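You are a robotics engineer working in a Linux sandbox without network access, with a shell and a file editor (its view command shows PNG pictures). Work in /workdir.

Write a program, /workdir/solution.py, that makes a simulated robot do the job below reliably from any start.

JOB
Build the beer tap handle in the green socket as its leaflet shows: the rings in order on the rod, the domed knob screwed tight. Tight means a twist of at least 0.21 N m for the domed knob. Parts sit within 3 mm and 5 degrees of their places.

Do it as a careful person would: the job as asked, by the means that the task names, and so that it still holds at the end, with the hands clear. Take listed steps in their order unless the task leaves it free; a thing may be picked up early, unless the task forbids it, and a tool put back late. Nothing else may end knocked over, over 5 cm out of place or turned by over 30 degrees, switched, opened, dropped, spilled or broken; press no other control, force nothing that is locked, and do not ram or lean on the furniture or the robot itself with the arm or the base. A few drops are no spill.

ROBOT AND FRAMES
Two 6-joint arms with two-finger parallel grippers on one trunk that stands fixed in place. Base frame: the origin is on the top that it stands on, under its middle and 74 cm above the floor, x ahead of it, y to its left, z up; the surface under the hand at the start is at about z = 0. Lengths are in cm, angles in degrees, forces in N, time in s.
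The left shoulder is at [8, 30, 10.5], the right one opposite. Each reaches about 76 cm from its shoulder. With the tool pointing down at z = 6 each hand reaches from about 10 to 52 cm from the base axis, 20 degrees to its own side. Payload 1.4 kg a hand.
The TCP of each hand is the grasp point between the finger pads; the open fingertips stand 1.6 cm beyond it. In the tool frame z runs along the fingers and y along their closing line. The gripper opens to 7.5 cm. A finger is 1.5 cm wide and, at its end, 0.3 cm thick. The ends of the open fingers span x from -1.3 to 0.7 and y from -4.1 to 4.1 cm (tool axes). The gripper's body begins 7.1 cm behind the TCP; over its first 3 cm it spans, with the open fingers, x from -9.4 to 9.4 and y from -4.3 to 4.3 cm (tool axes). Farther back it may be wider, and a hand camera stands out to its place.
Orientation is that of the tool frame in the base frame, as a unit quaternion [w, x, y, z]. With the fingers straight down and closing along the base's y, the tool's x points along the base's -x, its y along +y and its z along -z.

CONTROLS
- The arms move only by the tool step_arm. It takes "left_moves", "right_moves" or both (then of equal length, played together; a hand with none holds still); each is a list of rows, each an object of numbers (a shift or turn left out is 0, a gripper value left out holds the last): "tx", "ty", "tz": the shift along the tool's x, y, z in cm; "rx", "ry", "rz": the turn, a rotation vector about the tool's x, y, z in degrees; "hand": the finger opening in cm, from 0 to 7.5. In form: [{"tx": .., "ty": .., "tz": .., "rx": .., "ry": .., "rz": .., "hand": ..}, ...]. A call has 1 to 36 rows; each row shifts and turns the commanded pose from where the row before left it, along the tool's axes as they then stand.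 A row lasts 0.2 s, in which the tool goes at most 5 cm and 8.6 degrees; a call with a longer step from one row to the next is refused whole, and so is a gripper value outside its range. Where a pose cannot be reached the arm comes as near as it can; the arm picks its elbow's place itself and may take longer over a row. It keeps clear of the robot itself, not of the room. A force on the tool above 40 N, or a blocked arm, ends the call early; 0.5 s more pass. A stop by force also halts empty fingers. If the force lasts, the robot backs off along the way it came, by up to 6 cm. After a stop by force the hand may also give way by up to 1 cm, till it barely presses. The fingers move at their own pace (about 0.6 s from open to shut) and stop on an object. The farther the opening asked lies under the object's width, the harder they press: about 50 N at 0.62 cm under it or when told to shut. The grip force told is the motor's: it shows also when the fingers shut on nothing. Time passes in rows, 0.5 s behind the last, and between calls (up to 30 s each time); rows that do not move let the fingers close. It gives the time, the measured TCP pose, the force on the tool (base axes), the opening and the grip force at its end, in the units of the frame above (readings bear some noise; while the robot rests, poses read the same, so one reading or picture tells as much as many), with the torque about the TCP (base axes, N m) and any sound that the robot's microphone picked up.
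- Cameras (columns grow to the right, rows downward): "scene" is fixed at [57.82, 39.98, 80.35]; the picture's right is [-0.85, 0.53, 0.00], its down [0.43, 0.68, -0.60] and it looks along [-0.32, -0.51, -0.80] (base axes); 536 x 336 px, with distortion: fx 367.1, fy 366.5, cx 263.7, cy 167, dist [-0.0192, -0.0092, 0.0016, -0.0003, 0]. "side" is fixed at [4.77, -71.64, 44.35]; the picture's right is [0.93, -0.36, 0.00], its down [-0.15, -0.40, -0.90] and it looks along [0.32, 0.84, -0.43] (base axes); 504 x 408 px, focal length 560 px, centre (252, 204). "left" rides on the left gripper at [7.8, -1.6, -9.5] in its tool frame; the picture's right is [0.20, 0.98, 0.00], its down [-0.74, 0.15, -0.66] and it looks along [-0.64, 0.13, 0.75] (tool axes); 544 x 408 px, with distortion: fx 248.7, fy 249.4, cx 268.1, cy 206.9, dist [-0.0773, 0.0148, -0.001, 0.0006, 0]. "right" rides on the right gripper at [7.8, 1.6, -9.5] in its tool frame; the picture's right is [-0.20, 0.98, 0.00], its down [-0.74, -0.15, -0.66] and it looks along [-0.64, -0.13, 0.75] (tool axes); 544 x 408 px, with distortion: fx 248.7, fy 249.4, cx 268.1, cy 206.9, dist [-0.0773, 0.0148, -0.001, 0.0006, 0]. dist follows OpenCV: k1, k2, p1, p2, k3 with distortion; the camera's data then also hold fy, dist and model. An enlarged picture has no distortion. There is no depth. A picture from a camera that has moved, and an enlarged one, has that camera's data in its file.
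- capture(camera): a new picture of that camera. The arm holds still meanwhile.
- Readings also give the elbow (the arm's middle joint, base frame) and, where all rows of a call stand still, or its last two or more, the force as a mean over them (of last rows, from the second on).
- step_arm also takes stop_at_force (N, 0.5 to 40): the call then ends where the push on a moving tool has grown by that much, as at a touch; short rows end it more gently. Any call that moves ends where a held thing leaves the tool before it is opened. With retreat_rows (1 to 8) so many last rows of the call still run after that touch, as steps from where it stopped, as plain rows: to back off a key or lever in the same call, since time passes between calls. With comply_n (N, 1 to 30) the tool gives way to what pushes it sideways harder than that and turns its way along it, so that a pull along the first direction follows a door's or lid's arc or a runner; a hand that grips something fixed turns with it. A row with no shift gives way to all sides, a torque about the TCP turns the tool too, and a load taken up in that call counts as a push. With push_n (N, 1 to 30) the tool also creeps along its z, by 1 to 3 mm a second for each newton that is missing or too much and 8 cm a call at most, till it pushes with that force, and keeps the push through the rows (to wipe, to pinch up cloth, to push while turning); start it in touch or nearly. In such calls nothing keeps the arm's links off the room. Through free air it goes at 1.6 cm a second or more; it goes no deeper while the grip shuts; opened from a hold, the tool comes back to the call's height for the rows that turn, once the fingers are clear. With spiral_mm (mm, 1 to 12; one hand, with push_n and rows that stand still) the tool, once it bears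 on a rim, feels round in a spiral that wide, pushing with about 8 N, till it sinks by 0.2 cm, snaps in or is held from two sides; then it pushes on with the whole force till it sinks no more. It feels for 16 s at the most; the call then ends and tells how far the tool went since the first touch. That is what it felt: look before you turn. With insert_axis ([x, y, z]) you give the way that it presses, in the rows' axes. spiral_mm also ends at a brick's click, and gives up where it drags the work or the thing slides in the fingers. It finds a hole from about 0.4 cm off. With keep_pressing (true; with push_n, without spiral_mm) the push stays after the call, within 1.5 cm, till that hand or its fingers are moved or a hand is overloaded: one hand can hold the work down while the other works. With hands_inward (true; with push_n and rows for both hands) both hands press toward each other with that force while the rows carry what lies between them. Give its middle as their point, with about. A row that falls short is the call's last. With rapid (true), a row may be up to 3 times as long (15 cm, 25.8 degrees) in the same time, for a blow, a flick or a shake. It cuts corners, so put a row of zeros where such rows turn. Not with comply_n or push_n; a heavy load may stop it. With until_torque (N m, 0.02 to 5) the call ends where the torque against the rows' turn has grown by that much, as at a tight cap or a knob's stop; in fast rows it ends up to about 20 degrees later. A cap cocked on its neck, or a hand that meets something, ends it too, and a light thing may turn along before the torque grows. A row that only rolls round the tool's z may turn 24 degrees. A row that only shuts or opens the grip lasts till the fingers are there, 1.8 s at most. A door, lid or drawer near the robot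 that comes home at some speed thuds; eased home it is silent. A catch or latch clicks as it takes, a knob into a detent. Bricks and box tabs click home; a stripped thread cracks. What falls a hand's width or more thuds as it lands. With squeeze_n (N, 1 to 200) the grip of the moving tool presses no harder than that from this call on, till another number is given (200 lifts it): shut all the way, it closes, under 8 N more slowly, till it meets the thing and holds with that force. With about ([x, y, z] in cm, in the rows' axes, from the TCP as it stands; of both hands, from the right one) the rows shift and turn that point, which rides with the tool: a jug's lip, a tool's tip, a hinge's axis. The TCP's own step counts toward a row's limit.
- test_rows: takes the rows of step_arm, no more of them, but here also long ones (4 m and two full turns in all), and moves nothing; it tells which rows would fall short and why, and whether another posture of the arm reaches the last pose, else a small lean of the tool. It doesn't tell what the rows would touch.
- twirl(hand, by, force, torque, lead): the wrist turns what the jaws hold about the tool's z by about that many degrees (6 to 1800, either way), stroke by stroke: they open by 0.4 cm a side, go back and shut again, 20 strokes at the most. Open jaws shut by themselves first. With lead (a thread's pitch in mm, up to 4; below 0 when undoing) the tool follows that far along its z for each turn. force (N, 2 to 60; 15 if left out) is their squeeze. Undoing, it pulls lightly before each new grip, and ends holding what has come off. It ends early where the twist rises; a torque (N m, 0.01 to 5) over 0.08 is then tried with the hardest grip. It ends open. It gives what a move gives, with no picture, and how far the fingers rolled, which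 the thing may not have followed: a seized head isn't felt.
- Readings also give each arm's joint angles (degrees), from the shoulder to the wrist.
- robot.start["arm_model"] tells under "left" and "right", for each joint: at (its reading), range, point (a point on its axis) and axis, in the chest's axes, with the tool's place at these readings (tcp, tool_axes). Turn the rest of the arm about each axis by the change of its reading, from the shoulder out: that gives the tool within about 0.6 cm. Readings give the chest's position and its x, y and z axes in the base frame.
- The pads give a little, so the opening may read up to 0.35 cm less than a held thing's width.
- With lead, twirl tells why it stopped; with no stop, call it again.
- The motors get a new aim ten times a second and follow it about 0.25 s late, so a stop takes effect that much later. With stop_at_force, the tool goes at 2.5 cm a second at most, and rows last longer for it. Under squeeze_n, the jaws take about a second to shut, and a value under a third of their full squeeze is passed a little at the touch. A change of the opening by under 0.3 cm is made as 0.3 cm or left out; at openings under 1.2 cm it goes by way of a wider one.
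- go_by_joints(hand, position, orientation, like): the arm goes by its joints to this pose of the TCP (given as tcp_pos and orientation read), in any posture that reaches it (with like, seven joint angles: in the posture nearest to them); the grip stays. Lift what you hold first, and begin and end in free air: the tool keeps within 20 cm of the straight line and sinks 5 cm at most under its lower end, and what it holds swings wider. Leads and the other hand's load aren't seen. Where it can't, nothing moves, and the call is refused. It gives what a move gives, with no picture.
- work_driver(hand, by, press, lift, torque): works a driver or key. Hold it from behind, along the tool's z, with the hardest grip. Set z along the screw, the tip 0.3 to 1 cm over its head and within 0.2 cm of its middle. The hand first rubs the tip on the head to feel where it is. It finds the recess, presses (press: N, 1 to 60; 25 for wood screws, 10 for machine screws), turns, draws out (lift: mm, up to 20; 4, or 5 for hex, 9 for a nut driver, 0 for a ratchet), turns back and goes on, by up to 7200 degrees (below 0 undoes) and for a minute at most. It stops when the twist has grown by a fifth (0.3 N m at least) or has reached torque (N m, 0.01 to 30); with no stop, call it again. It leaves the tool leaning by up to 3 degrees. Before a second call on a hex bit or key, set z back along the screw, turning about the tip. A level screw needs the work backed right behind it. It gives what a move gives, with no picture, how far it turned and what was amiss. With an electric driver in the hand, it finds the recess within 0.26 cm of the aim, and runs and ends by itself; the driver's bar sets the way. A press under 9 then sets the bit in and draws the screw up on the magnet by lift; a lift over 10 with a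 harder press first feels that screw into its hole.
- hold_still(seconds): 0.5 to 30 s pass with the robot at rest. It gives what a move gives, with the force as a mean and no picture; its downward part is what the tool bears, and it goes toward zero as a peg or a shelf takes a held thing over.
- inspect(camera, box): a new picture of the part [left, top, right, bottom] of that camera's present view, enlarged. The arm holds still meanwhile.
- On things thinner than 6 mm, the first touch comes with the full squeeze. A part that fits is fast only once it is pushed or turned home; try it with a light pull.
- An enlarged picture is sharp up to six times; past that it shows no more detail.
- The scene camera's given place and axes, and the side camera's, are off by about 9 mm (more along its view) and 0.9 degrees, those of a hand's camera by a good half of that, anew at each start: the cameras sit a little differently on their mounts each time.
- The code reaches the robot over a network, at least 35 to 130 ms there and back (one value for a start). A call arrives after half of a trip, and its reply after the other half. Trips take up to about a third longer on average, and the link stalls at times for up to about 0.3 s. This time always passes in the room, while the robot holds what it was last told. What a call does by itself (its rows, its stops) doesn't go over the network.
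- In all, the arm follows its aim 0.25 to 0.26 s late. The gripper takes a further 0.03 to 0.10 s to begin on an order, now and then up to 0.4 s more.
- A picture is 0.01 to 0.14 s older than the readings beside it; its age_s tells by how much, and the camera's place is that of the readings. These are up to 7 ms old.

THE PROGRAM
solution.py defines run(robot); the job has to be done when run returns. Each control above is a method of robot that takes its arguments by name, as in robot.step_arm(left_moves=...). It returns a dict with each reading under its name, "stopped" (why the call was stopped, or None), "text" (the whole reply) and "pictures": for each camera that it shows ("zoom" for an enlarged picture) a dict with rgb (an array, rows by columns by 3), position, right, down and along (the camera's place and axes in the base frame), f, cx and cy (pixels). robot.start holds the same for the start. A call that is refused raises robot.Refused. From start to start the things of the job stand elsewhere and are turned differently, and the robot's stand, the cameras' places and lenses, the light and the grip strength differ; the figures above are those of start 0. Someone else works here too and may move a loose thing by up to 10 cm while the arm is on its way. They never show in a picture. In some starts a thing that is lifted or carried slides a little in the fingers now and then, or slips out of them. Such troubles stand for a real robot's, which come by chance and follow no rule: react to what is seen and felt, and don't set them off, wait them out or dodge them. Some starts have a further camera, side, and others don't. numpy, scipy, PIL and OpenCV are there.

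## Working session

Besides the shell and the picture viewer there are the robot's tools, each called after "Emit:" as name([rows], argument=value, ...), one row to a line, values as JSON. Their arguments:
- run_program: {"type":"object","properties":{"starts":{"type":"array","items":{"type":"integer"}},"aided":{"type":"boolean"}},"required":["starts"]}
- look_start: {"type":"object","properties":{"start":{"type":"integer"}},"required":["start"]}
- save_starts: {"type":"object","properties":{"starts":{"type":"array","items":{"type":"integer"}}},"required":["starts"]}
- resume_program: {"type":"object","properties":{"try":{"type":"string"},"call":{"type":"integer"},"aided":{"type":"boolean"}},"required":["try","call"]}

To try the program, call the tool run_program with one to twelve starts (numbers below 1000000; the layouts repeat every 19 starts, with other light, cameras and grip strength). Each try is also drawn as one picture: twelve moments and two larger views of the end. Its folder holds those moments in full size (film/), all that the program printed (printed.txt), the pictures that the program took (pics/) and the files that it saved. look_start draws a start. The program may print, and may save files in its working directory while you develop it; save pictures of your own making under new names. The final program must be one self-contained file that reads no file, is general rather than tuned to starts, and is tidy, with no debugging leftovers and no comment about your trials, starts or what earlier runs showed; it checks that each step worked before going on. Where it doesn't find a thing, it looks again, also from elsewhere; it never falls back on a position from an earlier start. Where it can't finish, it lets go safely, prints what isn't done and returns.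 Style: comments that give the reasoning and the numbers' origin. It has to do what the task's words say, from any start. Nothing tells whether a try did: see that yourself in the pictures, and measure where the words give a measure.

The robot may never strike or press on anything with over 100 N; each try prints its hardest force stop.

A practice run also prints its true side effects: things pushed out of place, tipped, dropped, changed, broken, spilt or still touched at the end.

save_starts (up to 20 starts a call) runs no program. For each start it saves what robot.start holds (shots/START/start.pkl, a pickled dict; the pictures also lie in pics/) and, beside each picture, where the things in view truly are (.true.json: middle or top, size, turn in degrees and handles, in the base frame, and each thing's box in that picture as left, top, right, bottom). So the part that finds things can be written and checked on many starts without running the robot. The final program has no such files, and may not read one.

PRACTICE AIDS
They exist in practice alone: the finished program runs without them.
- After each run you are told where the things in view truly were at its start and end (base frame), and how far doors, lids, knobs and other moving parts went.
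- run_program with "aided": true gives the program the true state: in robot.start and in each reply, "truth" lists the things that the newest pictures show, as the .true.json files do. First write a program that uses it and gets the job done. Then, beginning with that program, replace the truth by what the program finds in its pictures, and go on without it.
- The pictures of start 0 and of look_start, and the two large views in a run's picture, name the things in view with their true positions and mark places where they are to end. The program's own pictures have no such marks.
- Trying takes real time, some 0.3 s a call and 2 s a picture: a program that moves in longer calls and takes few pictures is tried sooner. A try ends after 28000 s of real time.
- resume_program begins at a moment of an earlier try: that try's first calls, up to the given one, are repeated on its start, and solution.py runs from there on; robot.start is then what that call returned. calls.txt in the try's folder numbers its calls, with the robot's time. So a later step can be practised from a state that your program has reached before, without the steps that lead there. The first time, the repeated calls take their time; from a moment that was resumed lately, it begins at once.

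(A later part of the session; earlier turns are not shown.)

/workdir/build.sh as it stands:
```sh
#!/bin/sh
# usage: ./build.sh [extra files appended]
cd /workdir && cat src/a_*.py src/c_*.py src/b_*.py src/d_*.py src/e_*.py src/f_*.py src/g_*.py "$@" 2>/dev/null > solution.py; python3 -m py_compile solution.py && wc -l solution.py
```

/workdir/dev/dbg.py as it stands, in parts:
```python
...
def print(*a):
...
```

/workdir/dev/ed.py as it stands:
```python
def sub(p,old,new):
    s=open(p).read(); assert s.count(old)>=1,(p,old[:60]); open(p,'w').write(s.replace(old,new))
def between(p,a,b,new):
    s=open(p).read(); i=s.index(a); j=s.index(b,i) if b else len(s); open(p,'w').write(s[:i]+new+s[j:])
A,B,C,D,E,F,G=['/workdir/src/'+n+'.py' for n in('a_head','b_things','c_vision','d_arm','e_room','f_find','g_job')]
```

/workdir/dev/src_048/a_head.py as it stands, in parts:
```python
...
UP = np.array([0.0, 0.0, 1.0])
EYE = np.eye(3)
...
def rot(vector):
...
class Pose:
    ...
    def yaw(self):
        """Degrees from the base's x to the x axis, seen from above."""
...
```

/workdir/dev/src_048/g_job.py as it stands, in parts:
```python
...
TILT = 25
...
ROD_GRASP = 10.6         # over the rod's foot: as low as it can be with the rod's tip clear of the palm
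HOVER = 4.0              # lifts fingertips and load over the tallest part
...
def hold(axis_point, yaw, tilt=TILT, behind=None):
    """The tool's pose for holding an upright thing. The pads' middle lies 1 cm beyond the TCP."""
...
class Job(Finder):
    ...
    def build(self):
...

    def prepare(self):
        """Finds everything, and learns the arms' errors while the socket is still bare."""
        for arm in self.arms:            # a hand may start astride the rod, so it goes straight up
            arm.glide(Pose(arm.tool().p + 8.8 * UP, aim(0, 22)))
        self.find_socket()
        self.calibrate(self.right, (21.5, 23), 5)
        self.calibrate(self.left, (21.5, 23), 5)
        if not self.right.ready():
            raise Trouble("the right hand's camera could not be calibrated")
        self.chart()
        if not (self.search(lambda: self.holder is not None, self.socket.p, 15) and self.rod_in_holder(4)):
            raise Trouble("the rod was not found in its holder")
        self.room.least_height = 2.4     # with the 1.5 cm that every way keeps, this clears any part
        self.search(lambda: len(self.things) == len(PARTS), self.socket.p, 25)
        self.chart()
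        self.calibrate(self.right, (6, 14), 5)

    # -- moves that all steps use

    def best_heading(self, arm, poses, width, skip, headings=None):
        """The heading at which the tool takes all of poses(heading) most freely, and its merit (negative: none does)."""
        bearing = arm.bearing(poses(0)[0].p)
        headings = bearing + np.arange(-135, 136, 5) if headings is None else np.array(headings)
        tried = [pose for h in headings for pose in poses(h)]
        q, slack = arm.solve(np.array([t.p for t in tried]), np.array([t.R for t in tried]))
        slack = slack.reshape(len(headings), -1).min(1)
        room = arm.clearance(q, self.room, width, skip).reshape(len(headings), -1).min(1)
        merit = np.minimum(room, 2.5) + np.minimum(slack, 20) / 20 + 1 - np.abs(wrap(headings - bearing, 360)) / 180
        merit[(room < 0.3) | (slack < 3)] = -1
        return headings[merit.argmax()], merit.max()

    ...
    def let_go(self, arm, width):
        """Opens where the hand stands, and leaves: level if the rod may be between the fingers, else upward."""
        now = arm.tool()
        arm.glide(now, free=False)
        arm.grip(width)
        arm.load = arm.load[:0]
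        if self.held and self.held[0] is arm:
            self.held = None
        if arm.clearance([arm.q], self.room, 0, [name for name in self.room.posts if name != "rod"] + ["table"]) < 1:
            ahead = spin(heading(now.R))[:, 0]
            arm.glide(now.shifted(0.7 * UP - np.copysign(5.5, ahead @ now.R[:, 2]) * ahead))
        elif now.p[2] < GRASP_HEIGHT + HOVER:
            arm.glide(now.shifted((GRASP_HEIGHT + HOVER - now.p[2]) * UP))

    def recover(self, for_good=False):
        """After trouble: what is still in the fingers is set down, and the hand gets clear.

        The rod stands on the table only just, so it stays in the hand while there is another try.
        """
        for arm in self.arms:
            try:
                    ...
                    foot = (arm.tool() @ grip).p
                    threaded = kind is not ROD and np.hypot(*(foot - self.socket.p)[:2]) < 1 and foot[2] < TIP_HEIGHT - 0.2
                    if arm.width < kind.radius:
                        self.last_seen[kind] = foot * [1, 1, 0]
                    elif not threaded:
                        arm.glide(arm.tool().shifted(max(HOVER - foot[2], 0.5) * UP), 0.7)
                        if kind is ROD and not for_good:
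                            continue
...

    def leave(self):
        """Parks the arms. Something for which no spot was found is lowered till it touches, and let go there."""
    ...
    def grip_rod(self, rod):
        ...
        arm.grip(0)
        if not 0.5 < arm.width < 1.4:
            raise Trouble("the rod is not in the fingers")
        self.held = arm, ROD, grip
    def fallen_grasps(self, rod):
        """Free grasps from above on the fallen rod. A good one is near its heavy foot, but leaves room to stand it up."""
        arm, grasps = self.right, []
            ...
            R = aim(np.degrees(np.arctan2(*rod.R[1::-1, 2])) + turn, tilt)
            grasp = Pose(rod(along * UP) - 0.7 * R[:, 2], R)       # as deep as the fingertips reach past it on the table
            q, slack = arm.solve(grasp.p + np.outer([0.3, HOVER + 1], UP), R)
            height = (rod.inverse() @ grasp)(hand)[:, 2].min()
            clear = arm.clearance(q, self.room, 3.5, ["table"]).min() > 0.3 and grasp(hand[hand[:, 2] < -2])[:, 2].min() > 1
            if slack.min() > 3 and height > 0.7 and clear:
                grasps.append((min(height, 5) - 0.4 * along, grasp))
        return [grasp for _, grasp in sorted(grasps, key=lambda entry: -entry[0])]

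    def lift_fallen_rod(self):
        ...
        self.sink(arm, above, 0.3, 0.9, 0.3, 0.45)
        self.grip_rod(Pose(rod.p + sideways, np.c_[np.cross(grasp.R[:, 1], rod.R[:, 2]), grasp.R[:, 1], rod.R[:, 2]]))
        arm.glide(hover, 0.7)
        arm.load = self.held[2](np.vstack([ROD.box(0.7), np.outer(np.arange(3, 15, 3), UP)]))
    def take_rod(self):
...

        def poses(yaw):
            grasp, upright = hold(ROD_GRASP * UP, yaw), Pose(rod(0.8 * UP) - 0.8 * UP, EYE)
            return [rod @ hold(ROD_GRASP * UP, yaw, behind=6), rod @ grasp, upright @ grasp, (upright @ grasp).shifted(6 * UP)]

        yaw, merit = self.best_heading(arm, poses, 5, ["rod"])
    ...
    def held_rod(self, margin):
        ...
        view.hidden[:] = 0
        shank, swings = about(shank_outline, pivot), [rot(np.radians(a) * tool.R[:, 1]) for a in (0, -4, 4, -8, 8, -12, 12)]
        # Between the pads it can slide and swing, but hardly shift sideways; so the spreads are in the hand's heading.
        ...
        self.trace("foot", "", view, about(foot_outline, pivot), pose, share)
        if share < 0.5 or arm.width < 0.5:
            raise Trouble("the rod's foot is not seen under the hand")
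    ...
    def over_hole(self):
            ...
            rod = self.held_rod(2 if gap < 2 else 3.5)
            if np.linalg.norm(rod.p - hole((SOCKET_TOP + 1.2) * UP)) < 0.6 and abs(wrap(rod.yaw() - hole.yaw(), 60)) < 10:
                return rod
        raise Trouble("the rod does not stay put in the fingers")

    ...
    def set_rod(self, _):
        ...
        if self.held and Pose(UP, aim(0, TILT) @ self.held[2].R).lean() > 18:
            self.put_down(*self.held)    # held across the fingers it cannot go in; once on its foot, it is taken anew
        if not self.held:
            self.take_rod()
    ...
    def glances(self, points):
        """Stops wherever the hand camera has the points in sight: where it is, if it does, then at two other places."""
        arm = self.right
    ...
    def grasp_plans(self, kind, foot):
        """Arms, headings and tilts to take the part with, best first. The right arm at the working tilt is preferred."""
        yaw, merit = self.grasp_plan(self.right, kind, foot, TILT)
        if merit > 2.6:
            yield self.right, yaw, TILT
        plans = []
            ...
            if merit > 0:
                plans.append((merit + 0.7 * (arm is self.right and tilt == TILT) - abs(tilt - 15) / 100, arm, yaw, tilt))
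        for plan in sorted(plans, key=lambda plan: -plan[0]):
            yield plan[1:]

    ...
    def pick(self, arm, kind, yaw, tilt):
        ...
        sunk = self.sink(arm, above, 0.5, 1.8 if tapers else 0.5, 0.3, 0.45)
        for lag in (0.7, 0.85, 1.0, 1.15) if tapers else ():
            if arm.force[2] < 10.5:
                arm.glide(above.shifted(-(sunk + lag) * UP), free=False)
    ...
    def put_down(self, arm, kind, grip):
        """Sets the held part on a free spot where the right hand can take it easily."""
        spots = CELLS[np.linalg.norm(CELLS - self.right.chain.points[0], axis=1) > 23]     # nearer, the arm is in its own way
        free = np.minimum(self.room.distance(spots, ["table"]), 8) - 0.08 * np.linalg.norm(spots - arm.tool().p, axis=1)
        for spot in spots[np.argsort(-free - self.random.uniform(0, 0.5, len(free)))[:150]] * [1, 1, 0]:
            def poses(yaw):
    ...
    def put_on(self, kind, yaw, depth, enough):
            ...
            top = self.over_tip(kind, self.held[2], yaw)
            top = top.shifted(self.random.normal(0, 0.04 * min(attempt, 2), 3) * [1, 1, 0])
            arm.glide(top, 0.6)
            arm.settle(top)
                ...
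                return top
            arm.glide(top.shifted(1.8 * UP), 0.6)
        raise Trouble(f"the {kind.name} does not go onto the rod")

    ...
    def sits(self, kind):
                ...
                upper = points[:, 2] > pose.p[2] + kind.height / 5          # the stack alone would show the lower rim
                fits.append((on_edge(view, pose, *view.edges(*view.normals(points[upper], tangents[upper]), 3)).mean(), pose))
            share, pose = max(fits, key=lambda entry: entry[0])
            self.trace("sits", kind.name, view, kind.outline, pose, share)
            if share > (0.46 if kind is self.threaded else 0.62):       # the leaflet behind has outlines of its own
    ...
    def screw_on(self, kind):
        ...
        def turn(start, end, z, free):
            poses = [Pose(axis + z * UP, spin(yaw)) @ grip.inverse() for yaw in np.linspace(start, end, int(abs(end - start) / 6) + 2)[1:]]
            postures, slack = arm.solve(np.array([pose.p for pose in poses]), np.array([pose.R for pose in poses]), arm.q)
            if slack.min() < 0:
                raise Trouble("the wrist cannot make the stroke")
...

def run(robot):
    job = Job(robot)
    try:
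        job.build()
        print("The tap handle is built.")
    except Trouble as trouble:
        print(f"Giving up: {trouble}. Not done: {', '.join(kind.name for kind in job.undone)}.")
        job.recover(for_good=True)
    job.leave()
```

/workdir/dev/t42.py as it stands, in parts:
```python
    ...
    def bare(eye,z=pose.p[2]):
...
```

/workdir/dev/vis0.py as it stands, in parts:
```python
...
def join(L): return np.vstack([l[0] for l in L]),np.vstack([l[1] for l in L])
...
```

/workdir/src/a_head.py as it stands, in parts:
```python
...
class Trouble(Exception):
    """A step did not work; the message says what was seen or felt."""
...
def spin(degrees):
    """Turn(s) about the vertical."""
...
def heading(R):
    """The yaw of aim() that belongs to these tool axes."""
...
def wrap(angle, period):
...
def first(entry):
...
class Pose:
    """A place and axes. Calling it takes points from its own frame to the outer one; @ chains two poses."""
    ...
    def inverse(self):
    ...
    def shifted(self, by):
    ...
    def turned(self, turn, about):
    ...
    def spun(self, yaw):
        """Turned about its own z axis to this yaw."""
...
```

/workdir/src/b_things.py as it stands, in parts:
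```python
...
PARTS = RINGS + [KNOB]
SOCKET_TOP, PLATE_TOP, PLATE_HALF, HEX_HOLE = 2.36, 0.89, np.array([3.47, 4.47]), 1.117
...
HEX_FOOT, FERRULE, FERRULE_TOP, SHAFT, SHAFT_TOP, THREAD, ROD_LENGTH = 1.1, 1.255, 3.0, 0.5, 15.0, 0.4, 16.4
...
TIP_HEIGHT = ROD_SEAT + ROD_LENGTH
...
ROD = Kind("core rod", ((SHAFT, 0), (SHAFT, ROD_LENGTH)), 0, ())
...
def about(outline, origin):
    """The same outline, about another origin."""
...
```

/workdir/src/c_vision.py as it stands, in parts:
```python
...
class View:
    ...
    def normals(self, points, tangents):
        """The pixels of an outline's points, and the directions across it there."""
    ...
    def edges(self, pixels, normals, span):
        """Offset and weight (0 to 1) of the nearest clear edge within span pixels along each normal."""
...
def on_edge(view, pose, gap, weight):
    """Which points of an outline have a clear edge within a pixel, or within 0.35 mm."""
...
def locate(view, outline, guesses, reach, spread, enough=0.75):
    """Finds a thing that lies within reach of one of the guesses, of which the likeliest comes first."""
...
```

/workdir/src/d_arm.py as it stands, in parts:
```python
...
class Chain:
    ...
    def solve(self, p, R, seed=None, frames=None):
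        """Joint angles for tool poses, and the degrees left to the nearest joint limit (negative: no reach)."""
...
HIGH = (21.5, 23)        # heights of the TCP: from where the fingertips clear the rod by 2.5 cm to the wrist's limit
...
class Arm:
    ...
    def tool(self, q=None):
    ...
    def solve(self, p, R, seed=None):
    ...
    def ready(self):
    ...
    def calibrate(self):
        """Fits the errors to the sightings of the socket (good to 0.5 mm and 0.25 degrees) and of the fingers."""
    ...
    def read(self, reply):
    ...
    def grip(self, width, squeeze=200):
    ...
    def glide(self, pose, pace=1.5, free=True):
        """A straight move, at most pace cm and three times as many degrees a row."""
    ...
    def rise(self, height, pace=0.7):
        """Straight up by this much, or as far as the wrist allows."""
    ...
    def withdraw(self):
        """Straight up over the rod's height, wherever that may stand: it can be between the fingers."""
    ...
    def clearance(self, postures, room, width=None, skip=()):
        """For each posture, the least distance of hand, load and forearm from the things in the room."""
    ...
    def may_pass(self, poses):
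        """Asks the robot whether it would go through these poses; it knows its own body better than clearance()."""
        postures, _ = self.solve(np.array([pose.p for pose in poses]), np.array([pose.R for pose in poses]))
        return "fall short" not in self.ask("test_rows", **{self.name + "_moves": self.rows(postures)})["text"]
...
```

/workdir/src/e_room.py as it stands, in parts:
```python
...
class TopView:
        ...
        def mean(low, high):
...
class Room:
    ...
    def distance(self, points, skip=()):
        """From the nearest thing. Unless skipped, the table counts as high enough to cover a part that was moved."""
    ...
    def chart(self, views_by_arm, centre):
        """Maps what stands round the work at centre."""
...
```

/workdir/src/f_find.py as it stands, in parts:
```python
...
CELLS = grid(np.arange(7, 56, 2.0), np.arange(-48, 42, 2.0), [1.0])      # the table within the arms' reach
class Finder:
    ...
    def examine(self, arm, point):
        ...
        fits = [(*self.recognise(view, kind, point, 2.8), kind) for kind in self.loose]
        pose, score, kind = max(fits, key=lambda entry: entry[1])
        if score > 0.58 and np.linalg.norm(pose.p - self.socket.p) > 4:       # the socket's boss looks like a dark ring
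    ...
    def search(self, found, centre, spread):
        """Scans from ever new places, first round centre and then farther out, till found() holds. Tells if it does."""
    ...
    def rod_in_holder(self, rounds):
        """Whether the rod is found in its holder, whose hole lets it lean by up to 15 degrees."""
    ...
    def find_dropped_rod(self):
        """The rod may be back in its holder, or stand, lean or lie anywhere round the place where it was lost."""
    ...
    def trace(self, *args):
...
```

```bash
cd /workdir; cat > /tmp/e3.py <<'EOF'
exec(open('/workdir/dev/ed.py').read())
between(G,"    def prepare(self):","    # -- moves that all steps use",'''    # -- before anything is touched

    def prepare(self, tries=3):
        """Finds everything, and learns the arms' errors while the socket is still bare."""
        for arm in self.arms:
            arm.withdraw()
        for stage in (self.find_socket, self.learn_arms, self.find_rod, self.find_parts):
            for attempt in range(1, tries + 1):
                try:
                    stage()
                    break
                except Trouble as trouble:
                    if attempt == tries:
                        raise
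                    print(f"Looking again: {trouble}.")

    def learn_arms(self):
        for arm in self.arms:
            self.calibrate(arm, HIGH, 5)
        if not self.right.ready():       # the left arm only helps out, so the job can go on without it
            raise Trouble("the right hand's camera could not be calibrated")
        self.chart()

    def find_rod(self):
        self.holder = None
        self.room.posts.pop("holder", None)
        if not self.search(lambda: self.holder is not None, self.socket.p, 15):
            raise Trouble("the rod's holder was not found")
        if not self.rod_in_holder(4):
            self.find_dropped_rod()

    def find_parts(self):
        """Now the hands may go low, where the right arm is calibrated too. A part not seen yet is sought in its turn."""
        self.room.least_height = 2.4     # with the 1.5 cm that every way keeps, this clears any part
        self.search(lambda: len(self.things) == len(PARTS), self.socket.p, 25)
        self.chart()
        self.calibrate(self.right, (6, 14), 5)

''')
sub(G,'''        """The heading at which the tool takes all of poses(heading) most freely, and its merit (negative: none does)."""
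''','''        """The heading at which the tool takes all of poses(heading) most freely, and its merit (negative: none does).

        The merit has up to 2.5 for the cm of room round the hand, 1 for joints far from their limits, and 1 for a
        hand that is in line with its arm.
        """
''')
sub(G,'''        if arm.clearance([arm.q], self.room, 0, [name for name in self.room.posts if name != "rod"] + ["table"]) < 1:
            ahead = spin(heading(now.R))[:, 0]
''','''        all_but_rod = ["table", *(name for name in self.room.posts if name != "rod")]
        if arm.clearance([arm.q], self.room, 0, all_but_rod) < 1:
            ahead = spin(heading(now.R))[:, 0]             # 5.5 cm take the fingertips past the widest ring
''')
sub(G,'''                    threaded = kind is not ROD and np.hypot(*(foot - self.socket.p)[:2]) < 1 and foot[2] < TIP_HEIGHT - 0.2
                    if arm.width < kind.radius:
                        self.last_seen[kind] = foot * [1, 1, 0]
                    elif not threaded:
                        arm.glide(arm.tool().shifted(max(HOVER - foot[2], 0.5) * UP), 0.7)
''','''                    threaded = np.hypot(*(foot - self.socket.p)[:2]) < 1 and foot[2] < TIP_HEIGHT - 0.2
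                    if arm.width < kind.radius:            # the fingers have shut on nothing
                        self.last_seen[kind] = foot * [1, 1, 0]
                    elif kind is ROD or not threaded:
                        arm.rise(max(HOVER - foot[2], 0.5))
''')
sub(G,'''        if not 0.5 < arm.width < 1.4:
''','''        if not 0.5 < arm.width < 1.4:    # the shaft is 1 cm thick, and the pads give by up to 0.35
''')
sub(G,'''        """Free grasps from above on the fallen rod. A good one is near its heavy foot, but leaves room to stand it up."""''',
'''        """Free grasps from above on the fallen rod. The best are near its heavy foot, yet let it be stood up."""''')
sub(G,'''            grasp = Pose(rod(along * UP) - 0.7 * R[:, 2], R)       # as deep as the fingertips reach past it on the table
''','''            grasp = Pose(rod(along * UP) - 0.7 * R[:, 2], R)       # any deeper, the fingertips would meet the table
''')
sub(G,'''            clear = arm.clearance(q, self.room, 3.5, ["table"]).min() > 0.3 and grasp(hand[hand[:, 2] < -2])[:, 2].min() > 1
            if slack.min() > 3 and height > 0.7 and clear:
                grasps.append((min(height, 5) - 0.4 * along, grasp))
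        return [grasp for _, grasp in sorted(grasps, key=lambda entry: -entry[0])]
''','''            room = arm.clearance(q, self.room, 3.5, ["table"]).min()
            if slack.min() > 3 and height > 0.7 and room > 0.3 and grasp(hand[hand[:, 2] < -2])[:, 2].min() > 1:
                grasps.append((0.4 * along - min(height, 5), grasp))
        return [grasp for _, grasp in sorted(grasps, key=first)]
''')
sub(G,'''        self.grip_rod(Pose(rod.p + sideways, np.c_[np.cross(grasp.R[:, 1], rod.R[:, 2]), grasp.R[:, 1], rod.R[:, 2]]))
''','''        self.grip_rod(Pose(rod.p + sideways, np.c_[np.cross(grasp.R[:, 1], rod.R[:, 2]), grasp.R[:, 1], rod.R[:, 2]]))
''')
sub(G,'''        def poses(yaw):
            grasp, upright = hold(ROD_GRASP * UP, yaw), Pose(rod(0.8 * UP) - 0.8 * UP, EYE)
            return [rod @ hold(ROD_GRASP * UP, yaw, behind=6), rod @ grasp, upright @ grasp, (upright @ grasp).shifted(6 * UP)]
''','''        def poses(yaw):                  # before the rod, round it, with it upright, and with it lifted
            grasp, upright = hold(ROD_GRASP * UP, yaw), Pose(rod(0.8 * UP) - 0.8 * UP, EYE)
            return [rod @ hold(ROD_GRASP * UP, yaw, behind=6), rod @ grasp, upright @ grasp,
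                    upright.shifted(6 * UP) @ grasp]
''')
between(G,'''        shank, swings = about(shank_outline, pivot)''','''        if share < 0.5 or arm.width < 0.5:''','''        shank, foot = about(shank_outline, pivot), about(foot_outline, pivot)
        swings = [rot(np.radians(angle) * tool.R[:, 1]) for angle in (0, -4, 4, -8, 8, -12, 12)]
        # Between the pads it can slide and swing, but hardly shift sideways; so the spreads are in the hand's heading.
        pose, spread = expected.spun(heading(tool.R)), [0.6, 0.1, 0.4, 0.05, 0.12, 0.001]
        guesses = [pose.shifted(-slide * UP).turned(swing, tool.p)
                   for swing in swings for slide in (*np.arange(0, 6, 0.7), -0.7, -1.4)]
        pose, _ = locate(view, shank, guesses, 1.0, spread, 0.8)
        guesses = [pose.turned(swing, pose(FERRULE_TOP * UP - pivot)) for swing in swings[:5]]
        pose, _ = locate(view, shank, guesses, 0.1, spread, 1)
        guesses = [base.spun(expected.yaw() + turn) for base in (expected, pose) for turn in range(-30, 30, 10)]
        pose, share = locate(view, foot, guesses, 1.0, [0.1, 0.1, 0.15, 0.03, 0.03, 0.15], 1)
        self.trace("foot", "", view, foot, pose, share)
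''')
sub(G,'''            if np.linalg.norm(rod.p - hole((SOCKET_TOP + 1.2) * UP)) < 0.6 and abs(wrap(rod.yaw() - hole.yaw(), 60)) < 10:
                return rod
''','''            off = np.linalg.norm(rod.p - hole((SOCKET_TOP + 1.2) * UP))
            if off < 0.6 and abs(wrap(rod.yaw() - hole.yaw(), 60)) < 10:       # the last short move does the rest
                return rod
''')
sub(G,'''            self.put_down(*self.held)    # held across the fingers it cannot go in; once on its foot, it is taken anew
''','''            self.put_down(*self.held)    # held across the fingers it cannot go in; once on its foot, it is taken anew
''')
sub(G,'''        """Stops wherever the hand camera has the points in sight: where it is, if it does, then at two other places."""''',
'''        """Stops where the hand camera has the points in sight: where it is, if it does, then at two other places."""''')
sub(G,'''        """Arms, headings and tilts to take the part with, best first. The right arm at the working tilt is preferred."""''',
'''        """Arms, headings and tilts to take the part with, best first. Best is the right arm at the working tilt."""''')
sub(G,'''        if merit > 2.6:
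''','''        if merit > 2.6:                  # a centimetre of room at an easy posture
''')
sub(G,'''                plans.append((merit + 0.7 * (arm is self.right and tilt == TILT) - abs(tilt - 15) / 100, arm, yaw, tilt))
        for plan in sorted(plans, key=lambda plan: -plan[0]):
''','''                direct = arm is self.right and tilt == TILT            # any other plan needs a second grip
                plans.append((abs(tilt - 15) / 100 - merit - 0.7 * direct, arm, yaw, tilt))
        for plan in sorted(plans, key=first):
''')
sub(G,'''        for lag in (0.7, 0.85, 1.0, 1.15) if tapers else ():
''','''        for lag in (0.7, 0.85, 1.0, 1.15) if tapers else ():           # till the push shows above the joints' friction
''')
sub(G,'''        spots = CELLS[np.linalg.norm(CELLS - self.right.chain.points[0], axis=1) > 23]     # nearer, the arm is in its own way
        free = np.minimum(self.room.distance(spots, ["table"]), 8) - 0.08 * np.linalg.norm(spots - arm.tool().p, axis=1)
''','''        # Within 23 cm of its shoulder the arm is in its own way. Of the other spots, roomy and near ones come first.
        spots = CELLS[np.linalg.norm(CELLS - self.right.chain.points[0], axis=1) > 23]
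        free = np.minimum(self.room.distance(spots, ["table"]), 8) - np.linalg.norm(spots - arm.tool().p, axis=1) / 12.5
''')
sub(G,'''            top = top.shifted(self.random.normal(0, 0.04 * min(attempt, 2), 3) * [1, 1, 0])
''','''            top = top.shifted(self.random.normal(0, 0.04 * min(attempt, 2), 3) * [1, 1, 0])    # about the ring's play
''')
sub(G,'''            arm.glide(top.shifted(1.8 * UP), 0.6)
''','''            arm.rise(top.p[2] + 1.8 - arm.tool().p[2], 0.6)
''')
sub(G,'''                fits.append((on_edge(view, pose, *view.edges(*view.normals(points[upper], tangents[upper]), 3)).mean(), pose))
            share, pose = max(fits, key=lambda entry: entry[0])
''','''                edges = view.edges(*view.normals(points[upper], tangents[upper]), 3)
                fits.append((on_edge(view, pose, *edges).mean(), pose))
            share, pose = max(fits, key=first)
''')
sub(G,'''            poses = [Pose(axis + z * UP, spin(yaw)) @ grip.inverse() for yaw in np.linspace(start, end, int(abs(end - start) / 6) + 2)[1:]]
            postures, slack = arm.solve(np.array([pose.p for pose in poses]), np.array([pose.R for pose in poses]), arm.q)
''','''            yaws = np.linspace(start, end, int(abs(end - start) / 6) + 2)[1:]
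            poses = [Pose(axis + z * UP, spin(yaw)) @ grip.inverse() for yaw in yaws]
            postures, slack = arm.solve(*stacked(poses), arm.q)
''')
sub(G,'''        q, slack = arm.solve(np.array([t.p for t in tried]), np.array([t.R for t in tried]))
''','''        q, slack = arm.solve(*stacked(tried))
''')
sub(D,'''self.solve(np.array([pose.p for pose in poses]), np.array([pose.R for pose in poses]))''','''self.solve(*stacked(poses))''')
s=open(A).read()
s+='''

def stacked(poses):
    """The places and the axes of these poses, as two arrays."""
    return np.array([pose.p for pose in poses]), np.array([pose.R for pose in poses])
'''
open(A,'w').write(s)
sub(F,'key=lambda entry: entry[1])','key=lambda entry: entry[1])')
between(G,"def run(robot):",None,'''def run(robot):
    job = Job(robot)
    try:
        job.build()
        print("The tap handle is built.")
    except Exception as trouble:         # whatever has gone wrong, the hands have to let go safely
        print(f"Giving up: {trouble}. Not done: {', '.join(kind.name for kind in job.undone)}.")
        job.recover(for_good=True)
    job.leave()
''')
EOF
python3 /tmp/e3.py; awk 'length>120{print FILENAME": "FNR": "length}' src/*.py; cat src/c_vision.py
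```

```text
src/g_job.py: 89: 121
src/g_job.py: 533: 123

# ---------------------------------------------------------------- pictures

class View:
    """A picture with its lens and the camera's pose (axes: right, down, along)."""

    def __init__(self, picture):
        self.rgb = picture["rgb"]
        axes = np.array([picture["right"], picture["down"], picture["along"]]).T
        self.pose = Pose(np.array(picture["position"], float), Rotation.from_matrix(axes).as_matrix())
        self.f = np.array([picture["f"], picture.get("fy", picture["f"])])
        self.centre = np.array([picture["cx"], picture["cy"]]) - 0.5   # pixel middles at whole numbers
        self.dist = np.array(picture.get("dist", np.zeros(5)), float)
        self.size = np.array(self.rgb.shape[1::-1])
        self.hidden = np.zeros(self.rgb.shape[:2], np.uint8)           # 1 where the own hand is in the way
        self.q = None                                                  # the arm's joints at the time
        # Logarithms make an edge as strong in shadow as in light; the 20 keeps dark grain down.
        self.log = np.log(cv2.GaussianBlur(self.rgb.astype(np.float32), (0, 0), 0.9) + 20)

    def project(self, local):
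        """Pixels of points given in the camera's axes."""
        x, y = np.moveaxis(local[..., :2] / np.maximum(local[..., 2:], 0.01), -1, 0)
        k1, k2, p1, p2, k3 = self.dist
        r2 = np.minimum(x * x + y * y, 3)
        gain = 1 + k1 * r2 + k2 * r2 ** 2 + k3 * r2 ** 3
        bent = [x * gain + 2 * p1 * x * y + p2 * (r2 + 2 * x * x), y * gain + p1 * (r2 + 2 * y * y) + 2 * p2 * x * y]
        return np.stack(bent, -1) * self.f + self.centre

    def pixels(self, points):
        return self.project((np.asarray(points) - self.pose.p) @ self.pose.R)

    def rays(self, pixels):
        xy = (np.atleast_2d(pixels).astype(float) - self.centre) / self.f
        xy = cv2.undistortPoints(xy[:, None], EYE, self.dist)[:, 0]
        return unit(np.c_[xy, np.ones(len(xy))] @ self.pose.R.T)

    def set_down(self, pose, height):
        """Slides an upright thing along the line of sight to its point at this height, till it stands on the table."""
        ray = pose(height * UP) - self.pose.p
        return pose.shifted(-ray * pose.p[2] / ray[2])

    def shows(self, pixels, margin=3):
        """Whether these pixels lie in the picture and off the hand."""
        inside = ((pixels > margin) & (pixels < self.size - 1 - margin)).all(-1)
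        u, v = np.moveaxis(np.clip(pixels, 0, self.size - 1).astype(int), -1, 0)
        return inside & (self.hidden[v, u] == 0)

    def sample(self, pixels, image=None):
        image = self.log if image is None else image
        flat = np.asarray(pixels, np.float32).reshape(len(pixels), -1, 2)
        values = cv2.remap(image, flat[..., 0], flat[..., 1], cv2.INTER_LINEAR, borderMode=cv2.BORDER_REPLICATE)
        return values.reshape(np.shape(pixels)[:-1] + image.shape[2:])

    def bar_field(self):
        """Per pixel, the doubled direction of a thin bar and how clearly it shows (0 to 1).

        Across a bar the brightness goes up and down; what a mere edge would add, the net change, is taken off.
        """
        gx, gy = (cv2.Sobel(self.log.mean(2), cv2.CV_32F, *order) / 8 for order in ((1, 0), (0, 1)))
        slope = np.hypot(gx, gy) + 1e-6
        sums = cv2.GaussianBlur(np.dstack([(gx * gx - gy * gy) / slope, 2 * gx * gy / slope, gx, gy]), (0, 0), 3)
        bar = np.maximum(np.linalg.norm(sums[..., :2], axis=2) - np.linalg.norm(sums[..., 2:], axis=2), 0)
        return np.dstack([sums[..., :2], bar / (bar + 0.02)])

    def bars(self, points):
        """At each point: the normal of the plane through the camera and a bar, its clearness, and whether it shows."""
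        pixels = self.pixels(points)
        cos, sin, clear = np.moveaxis(self.sample(pixels, self.bar_field), -1, 0)
        across = np.arctan2(sin, cos) / 2
        along = np.stack([-np.sin(across), np.cos(across), 0 * across], -1) @ self.pose.R.T
        return unit(np.cross(points - self.pose.p, along)), clear * self.shows(pixels), self.shows(pixels)

    def normals(self, points, tangents):
        """The pixels of an outline's points, and the directions across it there."""
        pixels = self.pixels(points)
        along = unit(self.pixels(points + 0.01 * tangents) - pixels)
        return pixels, along[:, ::-1] * [-1, 1]

    def edges(self, pixels, normals, span):
        """Offset and weight (0 to 1) of the nearest clear edge within span pixels along each normal."""
        steps = np.arange(-span - 1, span + 1.01, 0.5)
        across = pixels[:, None] + normals[:, None] * steps[:, None]
        sideways = normals[:, None, ::-1] * [1, -1]
        profile = sum(self.sample(across + k * sideways) for k in (-1.5, 0, 1.5)) / 3
        slope, steps = np.linalg.norm(profile[:, 4:] - profile[:, :-4], axis=2), steps[2:-2]
        middle = slope[:, 1:-1]
        peaks = np.pad(middle * ((middle >= slope[:, :-2]) & (middle > slope[:, 2:])), ((0, 0), (1, 1)))
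        best = np.argmax(np.minimum(peaks, 0.25) * np.exp(-0.5 * (steps / (0.6 * span)) ** 2), 1)
        best, row = np.clip(best, 1, len(steps) - 2), np.arange(len(best))
        a, b, c = (slope[row, best + k] for k in (-1, 0, 1))
        offsets = steps[best] + 0.5 * np.clip(0.5 * (a - c) / np.minimum(a - 2 * b + c, -1e-6), -1, 1)
        weights = np.clip((peaks[row, best] - 0.02) / 0.08, 0, 1)      # grain makes steps of 2 %; 10 % is plain
        return offsets, weights * self.shows(pixels)


# An outline is an array of rows (point, tangent) in a thing's own axes.

def arc(centre, radius, count, start=0.0, end=2 * np.pi):
    a = start + (np.arange(count) + 0.5) / count * (end - start)
    return np.c_[centre + radius * np.c_[np.cos(a), np.sin(a), 0 * a], -np.sin(a), np.cos(a), 0 * a]


def line(start, end, count):
    start, end = np.array(start, float), np.array(end, float)
    part = (np.arange(count)[:, None] + 0.5) / count
    return np.c_[start + part * (end - start), np.tile(unit(end - start), (count, 1))]


def path(corners, count):
    return np.vstack([line(a, b, count) for a, b in zip(corners[:-1], corners[1:])])


def silhouette(points, eye, count):
    """The outer outline of a convex body with these corner points, as seen from eye."""
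    facing = lean_to(unit(points.mean(0) - eye))
    local = (points - eye) @ facing
    flat = local[:, :2] / local[:, 2:]
    hull = cv2.convexHull(flat.astype(np.float32), returnPoints=False)[:, 0]
    hull = np.r_[hull, hull[0]]
    run = np.r_[0, np.cumsum(np.linalg.norm(np.diff(flat[hull], axis=0), axis=1))]
    at = (np.arange(count) + 0.5) / count * run[-1]
    side = np.searchsorted(run, at) - 1
    a, b = points[hull[side]], points[hull[side + 1]]
    return np.c_[a + (b - a) * ((at - run[side]) / (run[side + 1] - run[side]))[:, None], unit(b - a)]


def placed(outline, view, pose):
    """Points and tangents, in the view's frame of reference, of the outline that a thing at pose shows."""
    rows = outline(pose.inverse()(view.pose.p))
    return pose(rows[:, :3]), rows[:, 3:] @ pose.R.T


def match(view, outline, poses, reach):
    """Slides each pose's outline over the picture by up to reach cm. Gives the best one and its edge score."""
    scale = view.f[0] / np.linalg.norm(poses[0].p - view.pose.p)       # pixels to the cm
    step = max(1.0, scale / 14)                                        # cells of about 0.7 mm
    small = cv2.resize(view.log, None, fx=1 / step, fy=1 / step, interpolation=cv2.INTER_AREA)
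    gx, gy = (cv2.Sobel(small, cv2.CV_32F, *order) / 4 for order in ((1, 0), (0, 1)))
    # Doubled angles, so that an edge counts the same whichever side is brighter. A step of 8 % counts half.
    field = np.dstack([(gx * gx - gy * gy).sum(2), 2 * (gx * gy).sum(2)])
    field /= np.linalg.norm(field, axis=2, keepdims=True) + 0.08 ** 2
    k = int(reach * scale / step) + 1
    field = np.pad(cv2.GaussianBlur(field, (0, 0), 1.0), ((2 * k, 2 * k), (2 * k, 2 * k), (0, 0)))
    best = (-1.0, poses[0])
    for pose in poses:
        pixels, normals = view.normals(*placed(outline, view, pose))
        score = np.zeros((2 * k + 1, 2 * k + 1), np.float32)
        for (u, v), (nu, nv) in zip(np.round((pixels + 0.5) / step - 0.5).astype(int) + k, normals):
            if 0 <= u < field.shape[1] - 2 * k and 0 <= v < field.shape[0] - 2 * k:
                score += field[v:v + 2 * k + 1, u:u + 2 * k + 1] @ np.float32([nu * nu - nv * nv, 2 * nu * nv])
        if score.max() / len(pixels) > best[0]:
            v, u = np.unravel_index(score.argmax(), score.shape)
            ray = view.rays(view.pixels(pose.p) + np.array([u - k, v - k]) * step)[0]
            best = (score.max() / len(pixels), Pose(view.pose.p + ray * np.linalg.norm(pose.p - view.pose.p), pose.R))
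    return best[1], best[0]


def fit(sights, pose, spread, prior=None, spans=(10, 6, 4, 3, 2, 2)):
    """Moves a thing's pose till its outlines lie on the pictures' edges.

    sights: (view, outline) pairs. spread: how far the pose may plausibly lie from prior, as three shifts and
    three turns in the prior's axes. spans: how many pixels away an edge is sought, pass by pass.
    Gives the pose and its share.
    """
    prior, stiffness = prior or pose, np.diag(1 / np.square(spread))
    for span in spans:
        slopes, gaps, weights, visible = [], [], [], 0
        for view, outline in sights:
            points, tangents = placed(outline, view, pose)
            pixels, normals = view.normals(points, tangents)
            moves = [*prior.R.T, *(np.cross(axis, points - pose.p) for axis in prior.R.T)]
            shifts = [(view.pixels(points + 1e-4 * move) - pixels) / 1e-4 for move in moves]
            slopes.append((np.array(shifts) * normals).sum(2).T)
            gap, weight = view.edges(pixels, normals, span)
            gaps.append(gap)
            weights.append(weight)
            visible += max(view.shows(pixels).sum(), len(pixels) / 2)
        slope, gap, weight = np.vstack(slopes), np.concatenate(gaps), np.concatenate(weights)
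        off = np.r_[(pose.p - prior.p) @ prior.R, rotvec(pose.R @ prior.R.T) @ prior.R]
        move = np.zeros(6)
        for _ in range(8):                                             # reweighting drops the stray edges
            trust = weight / (1 + ((slope @ move - gap) / max(0.5, span / 4)) ** 2) ** 2
            pull = slope.T @ (trust * gap) - stiffness @ off
            move = np.linalg.solve(slope.T @ (slope * trust[:, None]) + stiffness, pull)
        pose = Pose(pose.p + prior.R @ move[:3], rot(prior.R @ move[3:]) @ pose.R)
    return pose, np.sum(on_edge(view, pose, slope @ move - gap, weight)) / visible


def on_edge(view, pose, gap, weight):
    """Which points of an outline have a clear edge within a pixel, or within 0.35 mm."""
    return (np.abs(gap) < max(1.0, 0.035 * view.f[0] / np.linalg.norm(pose.p - view.pose.p))) & (weight > 0.2)


WIDE_SPANS = (12, 10, 8, 6, 4, 3, 2, 2)


def locate(view, outline, guesses, reach, spread, enough=0.75):
    """Finds a thing that lies within reach of one of the guesses, of which the likeliest comes first."""
    best = (guesses[0], -1.0)
    for guess in guesses:
        start, _ = match(view, outline, [guess], reach)
        pose, share = fit([(view, outline)], start, spread, guess, (18, 14, *WIDE_SPANS[1:]))
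        if share > best[1] + 0.02:
            best = pose, share
        if share > enough:
            break
    return best
```

```bash
cd /workdir; sed -n 89p src/g_job.py; sed -n 533p src/g_job.py
cat > /tmp/e4.py <<'EOF'
exec(open('/workdir/dev/ed.py').read())
sub(G,'''"""Now the hands may go low, where the right arm is calibrated too. A part not seen yet is sought in its turn."""''','''"""Now the hands may go low, so the right arm is calibrated there too. A missed part is sought in its turn."""''')
EOF
python3 /tmp/e4.py
cat > final.py <<'EOF'
"""builds solution.py without the development hooks"""
import re, subprocess, ast, collections
subprocess.run(['./build.sh'],check=True,stdout=subprocess.DEVNULL)
s=open('solution.py').read()
s=re.sub(r'\n    def trace(_knob)?\(self, \*args\):\n        pass\n','',s)
s=''.join(l for l in s.splitlines(True) if 'self.trace' not in l)
s=re.sub(r'\n+(# -{20,})',r'\n\n\n\1',s)
s=re.sub(r'\n{4,}','\n\n\n',s)
assert 'trace' not in s
open('solution.py','w').write(s)
tree=ast.parse(s)
words=collections.Counter(re.findall(r'[A-Za-z_]\w*',re.sub(r'#.*','',s)))
for n in ast.walk(tree):
    if isinstance(n,(ast.FunctionDef,ast.ClassDef)) and words[n.name]<2 and not n.name.startswith('__') and n.name!='run': print('unused',n.name)
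    if isinstance(n,ast.Name) and isinstance(n.ctx,ast.Store) and words[n.id]<2: print('unused',n.id)
    if isinstance(n,ast.alias) and words[(n.asname or n.name).split('.')[0]]<2: print('unused import',n.name)
    if isinstance(n,ast.FunctionDef):
        loads={m.id for m in ast.walk(n) if isinstance(m,ast.Name) and isinstance(m.ctx,ast.Load)}
        for m in ast.walk(n):
            if isinstance(m,ast.Name) and isinstance(m.ctx,ast.Store) and m.id not in loads and m.id!='_': print('unused local',n.name,m.id)
        for a in n.args.args:
            if a.arg not in loads and a.arg not in('_','self'): print('unused arg',n.name,a.arg)
import builtins
defined={m.id for m in ast.walk(tree) if isinstance(m,ast.Name) and isinstance(m.ctx,ast.Store)}|{m.arg for m in ast.walk(tree) if isinstance(m,ast.arg)}|{m.name for m in ast.walk(tree) if isinstance(m,(ast.FunctionDef,ast.ClassDef,ast.ExceptHandler))}|{(m.asname or m.name) for m in ast.walk(tree) if isinstance(m,ast.alias)}|set(dir(builtins))
for m in ast.walk(tree):
    if isinstance(m,ast.Name) and m.id not in defined: print('undefined',m.id,m.lineno)
for i,l in enumerate(s.split('\n'),1):
    if len(l)>120 or l!=l.rstrip(): print('line',i,len(l),l[:60])
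print(s.count('\n'),'lines')
EOF
python3 final.py
```

```text
        """Now the hands may go low, where the right arm is calibrated too. A part not seen yet is sought in its turn."""
        depth = min(2.6, max(height - lowest, 0.5))                # past the shoulder under the thread, where it may catch
line 1793 123         depth = min(2.6, max(height - lowest, 0.5))         
1891 lines
```

```bash
cd /workdir; python3 - <<'EOF'
exec(open('/workdir/dev/ed.py').read())
sub(G,"# past the shoulder under the thread, where it may catch","# past the shoulder under the thread, which may catch")
EOF
python3 final.py; ./build.sh dev/dbg.py
```

```text
1891 lines
1980 solution.py
```

Emit:
run_program(starts=[100,104,107], aided=true)

```text
start 100: the program ran to its end; ended at 756 s after 592 calls; force stops 0; side effects: none; picture: runs/049_start100/film.png
truly, at the start (base frame, cm): core rod middle [43.0, -26.8, 8.6], turned -74.0 degrees; brown foot ring middle [14.1, -23.7, 1.1], turned -120.0 degrees; pale ring middle [39.8, -34.9, 0.8], turned 119.0 degrees; red cone ring middle [47.6, -2.6, 1.2], turned 55.0 degrees; black ring middle [22.0, -20.2, 0.8], turned -109.0 degrees; label barrel middle [32.0, 0.5, 1.5], turned 171.0 degrees; oak shoulder ring middle [48.3, -29.1, 0.8], turned -97.0 degrees; domed knob middle [47.3, -17.3, 1.6], turned -35.0 degrees; red sleeve middle [34.5, 28.0, 3.8], turned 90.0 degrees; black thumb nut middle [37.5, 41.0, 12.5], turned -90.0 degrees; clamp washer middle [37.5, 41.0, 10.7], turned 90.0 degrees; worn sleeve middle [37.5, 41.0, 6.2], turned 90.0 degrees; wide green sleeve middle [41.5, 19.0, 3.8], turned 90.0 degrees; leaflet middle [61.9, 41.0, 13.3], turned -90.0 degrees; leaflet middle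 [62.4, -17.5, 13.3], turned -90.0 degrees; pale slat middle [21.9, -50.6, 2.3], turned 0.0 degrees
truly, at the end (base frame, cm): core rod middle [37.5, -15.0, 9.2], turned -33.0 degrees; brown foot ring middle [37.5, -15.0, 5.1], turned -89.0 degrees; pale ring middle [37.5, -15.0, 7.0], turned 154.0 degrees; red cone ring middle [37.5, -15.0, 9.0], turned 60.0 degrees; black ring middle [37.5, -15.0, 10.9], turned -94.0 degrees; label barrel middle [37.5, -15.0, 13.2], turned 143.0 degrees; oak shoulder ring middle [37.5, -15.0, 15.5], turned -69.0 degrees; domed knob middle [37.5, -15.0, 17.9], turned -72.0 degrees; black thumb nut middle [37.5, 41.0, 12.5], turned -90.0 degrees; clamp washer middle [37.5, 41.0, 10.7], turned 90.0 degrees; worn sleeve middle [37.5, 41.0, 6.2], turned 90.0 degrees; red sleeve middle [34.5, 28.0, 3.8], turned 90.0 degrees; pale slat middle [21.9, -50.6, 2.3], turned 0.0 degrees; pale slat middle [21.9, -54.8, 2.3], turned 0.0 degrees; wide green sleeve middle [41.5, 19.0, 3.8], turned 90.0 degrees; pale slat middle [21.9, -59.0, 2.3], turned 0.0 degrees
[587 750s] The knob is tight: 0.39 N m, where 0.21 are asked.
[591 753s] The tap handle is built. cpu 18

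start 104: the program ran to its end; ended at 711 s after 548 calls; force stops 0; side effects: none; picture: runs/049_start104/film.png
truly, at the start (base frame, cm): core rod middle [43.1, -32.4, 8.6], turned -74.0 degrees; brown foot ring middle [41.3, 0.5, 1.1], turned 164.0 degrees; pale ring middle [25.7, -10.6, 0.8], turned -23.0 degrees; red cone ring middle [47.0, -16.4, 1.2], turned 137.0 degrees; black ring middle [36.0, -10.3, 0.8], turned 143.0 degrees; label barrel middle [31.5, 8.9, 1.5], turned -112.0 degrees; oak shoulder ring middle [46.6, -24.7, 0.8], turned 102.0 degrees; domed knob middle [42.8, -5.2, 1.6], turned -148.0 degrees; black thumb nut middle [37.5, 36.0, 12.5], turned -90.0 degrees; clamp washer middle [37.5, 36.0, 10.7], turned 90.0 degrees; worn sleeve middle [37.5, 36.0, 6.2], turned 90.0 degrees; red sleeve middle [34.5, 23.0, 3.8], turned 90.0 degrees; wide green sleeve middle [41.5, 14.0, 3.8], turned 90.0 degrees; leaflet middle [61.9, 36.0, 13.3], turned -90.0 degrees; leaflet middle [61.9, -20.0, 13.3], turned -90.0 degrees; pale slat middle [21.9, -55.6, 2.3], turned 0.0 degrees
truly, at the end (base frame, cm): core rod middle [37.5, -20.0, 9.2], turned -33.0 degrees; brown foot ring middle [37.5, -20.0, 5.1], turned 85.0 degrees; pale ring middle [37.5, -20.0, 7.0], turned -52.0 degrees; red cone ring middle [37.5, -20.0, 9.0], turned 156.0 degrees; black ring middle [37.5, -20.0, 10.9], turned 79.0 degrees; label barrel middle [37.5, -20.1, 13.2], turned -145.0 degrees; oak shoulder ring middle [37.5, -20.0, 15.5], turned 89.0 degrees; domed knob middle [37.5, -20.0, 17.9], turned -173.0 degrees; black thumb nut middle [37.5, 36.0, 12.5], turned -90.0 degrees; clamp washer middle [37.5, 36.0, 10.7], turned 90.0 degrees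; worn sleeve middle [37.5, 36.0, 6.2], turned 90.0 degrees; red sleeve middle [34.5, 23.0, 3.8], turned 90.0 degrees; pale slat middle [21.9, -55.6, 2.3], turned 0.0 degrees; pale slat middle [21.9, -59.8, 2.3], turned 0.0 degrees; pale slat middle [21.9, -64.0, 2.3], turned 0.0 degrees; wide green sleeve middle [41.5, 14.0, 3.8], turned 90.0 degrees
[543 704s] The knob is tight: 0.39 N m, where 0.21 are asked.
[547 708s] The tap handle is built. cpu 15

start 107: the program ran to its end; ended at 702 s after 546 calls; force stops 0; side effects: none; picture: runs/049_start107/film.png
truly, at the start (base frame, cm): core rod middle [43.0, -22.0, 8.6], turned -70.0 degrees; brown foot ring middle [19.6, -9.1, 1.1], turned 11.0 degrees; pale ring middle [46.7, -13.4, 0.8], turned -100.0 degrees; red cone ring middle [41.2, 10.6, 1.2], turned 143.0 degrees; black ring middle [39.9, 2.8, 0.8], turned -153.0 degrees; label barrel middle [32.6, 2.2, 1.5], turned 73.0 degrees; oak shoulder ring middle [27.4, -32.2, 0.8], turned 83.0 degrees; domed knob middle [24.0, 4.8, 1.6], turned 89.0 degrees; wide green sleeve middle [41.5, 24.0, 3.8], turned 90.0 degrees; red sleeve middle [34.5, 33.0, 3.8], turned 90.0 degrees; black thumb nut middle [37.5, 46.0, 12.5], turned -90.0 degrees; clamp washer middle [37.5, 46.0, 10.7], turned 90.0 degrees; worn sleeve middle [37.5, 46.0, 6.2], turned 90.0 degrees; pale slat middle [21.9, -45.5, 2.3], turned 0.0 degrees; leaflet middle [61.9, 46.0, 13.3], turned -90.0 degrees; pale slat middle [21.9, -49.8, 2.3], turned 0.0 degrees
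truly, at the end (base frame, cm): core rod middle [37.5, -10.0, 9.2], turned -33.0 degrees; brown foot ring middle [37.5, -10.0, 5.1], turned -18.0 degrees; pale ring middle [37.5, -10.0, 7.0], turned -74.0 degrees; red cone ring middle [37.5, -10.0, 9.0], turned 123.0 degrees; black ring middle [37.5, -10.0, 10.9], turned -160.0 degrees; label barrel middle [37.5, -10.0, 13.2], turned 49.0 degrees; oak shoulder ring middle [37.4, -10.0, 15.5], turned 132.0 degrees; domed knob middle [37.5, -10.0, 17.9], turned 52.0 degrees; black thumb nut middle [37.5, 46.0, 12.5], turned -90.0 degrees; clamp washer middle [37.5, 46.0, 10.7], turned 90.0 degrees; red sleeve middle [34.5, 33.0, 3.8], turned 90.0 degrees; worn sleeve middle [37.5, 46.0, 6.2], turned 90.0 degrees; pale slat middle [21.9, -45.5, 2.3], turned 0.0 degrees; pale slat middle [21.9, -49.8, 2.3], turned 0.0 degrees; pale slat middle [21.9, -54.0, 2.3], turned 0.0 degrees; wide green sleeve middle [41.5, 24.0, 3.8], turned 90.0 degrees
[541 695s] The knob is tight: 0.34 N m, where 0.21 are asked.
[545 698s] The tap handle is built. cpu 14
```

```bash
cd /workdir; rm -rf dev/src_049; cp -r src dev/src_049; python3 final.py; grep -n "truth\|open(\|trace\|start [0-9]" solution.py; md5sum solution.py
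```

```text
1891 lines
3082d4c54484b126d462e92e4a20d012  solution.py
```

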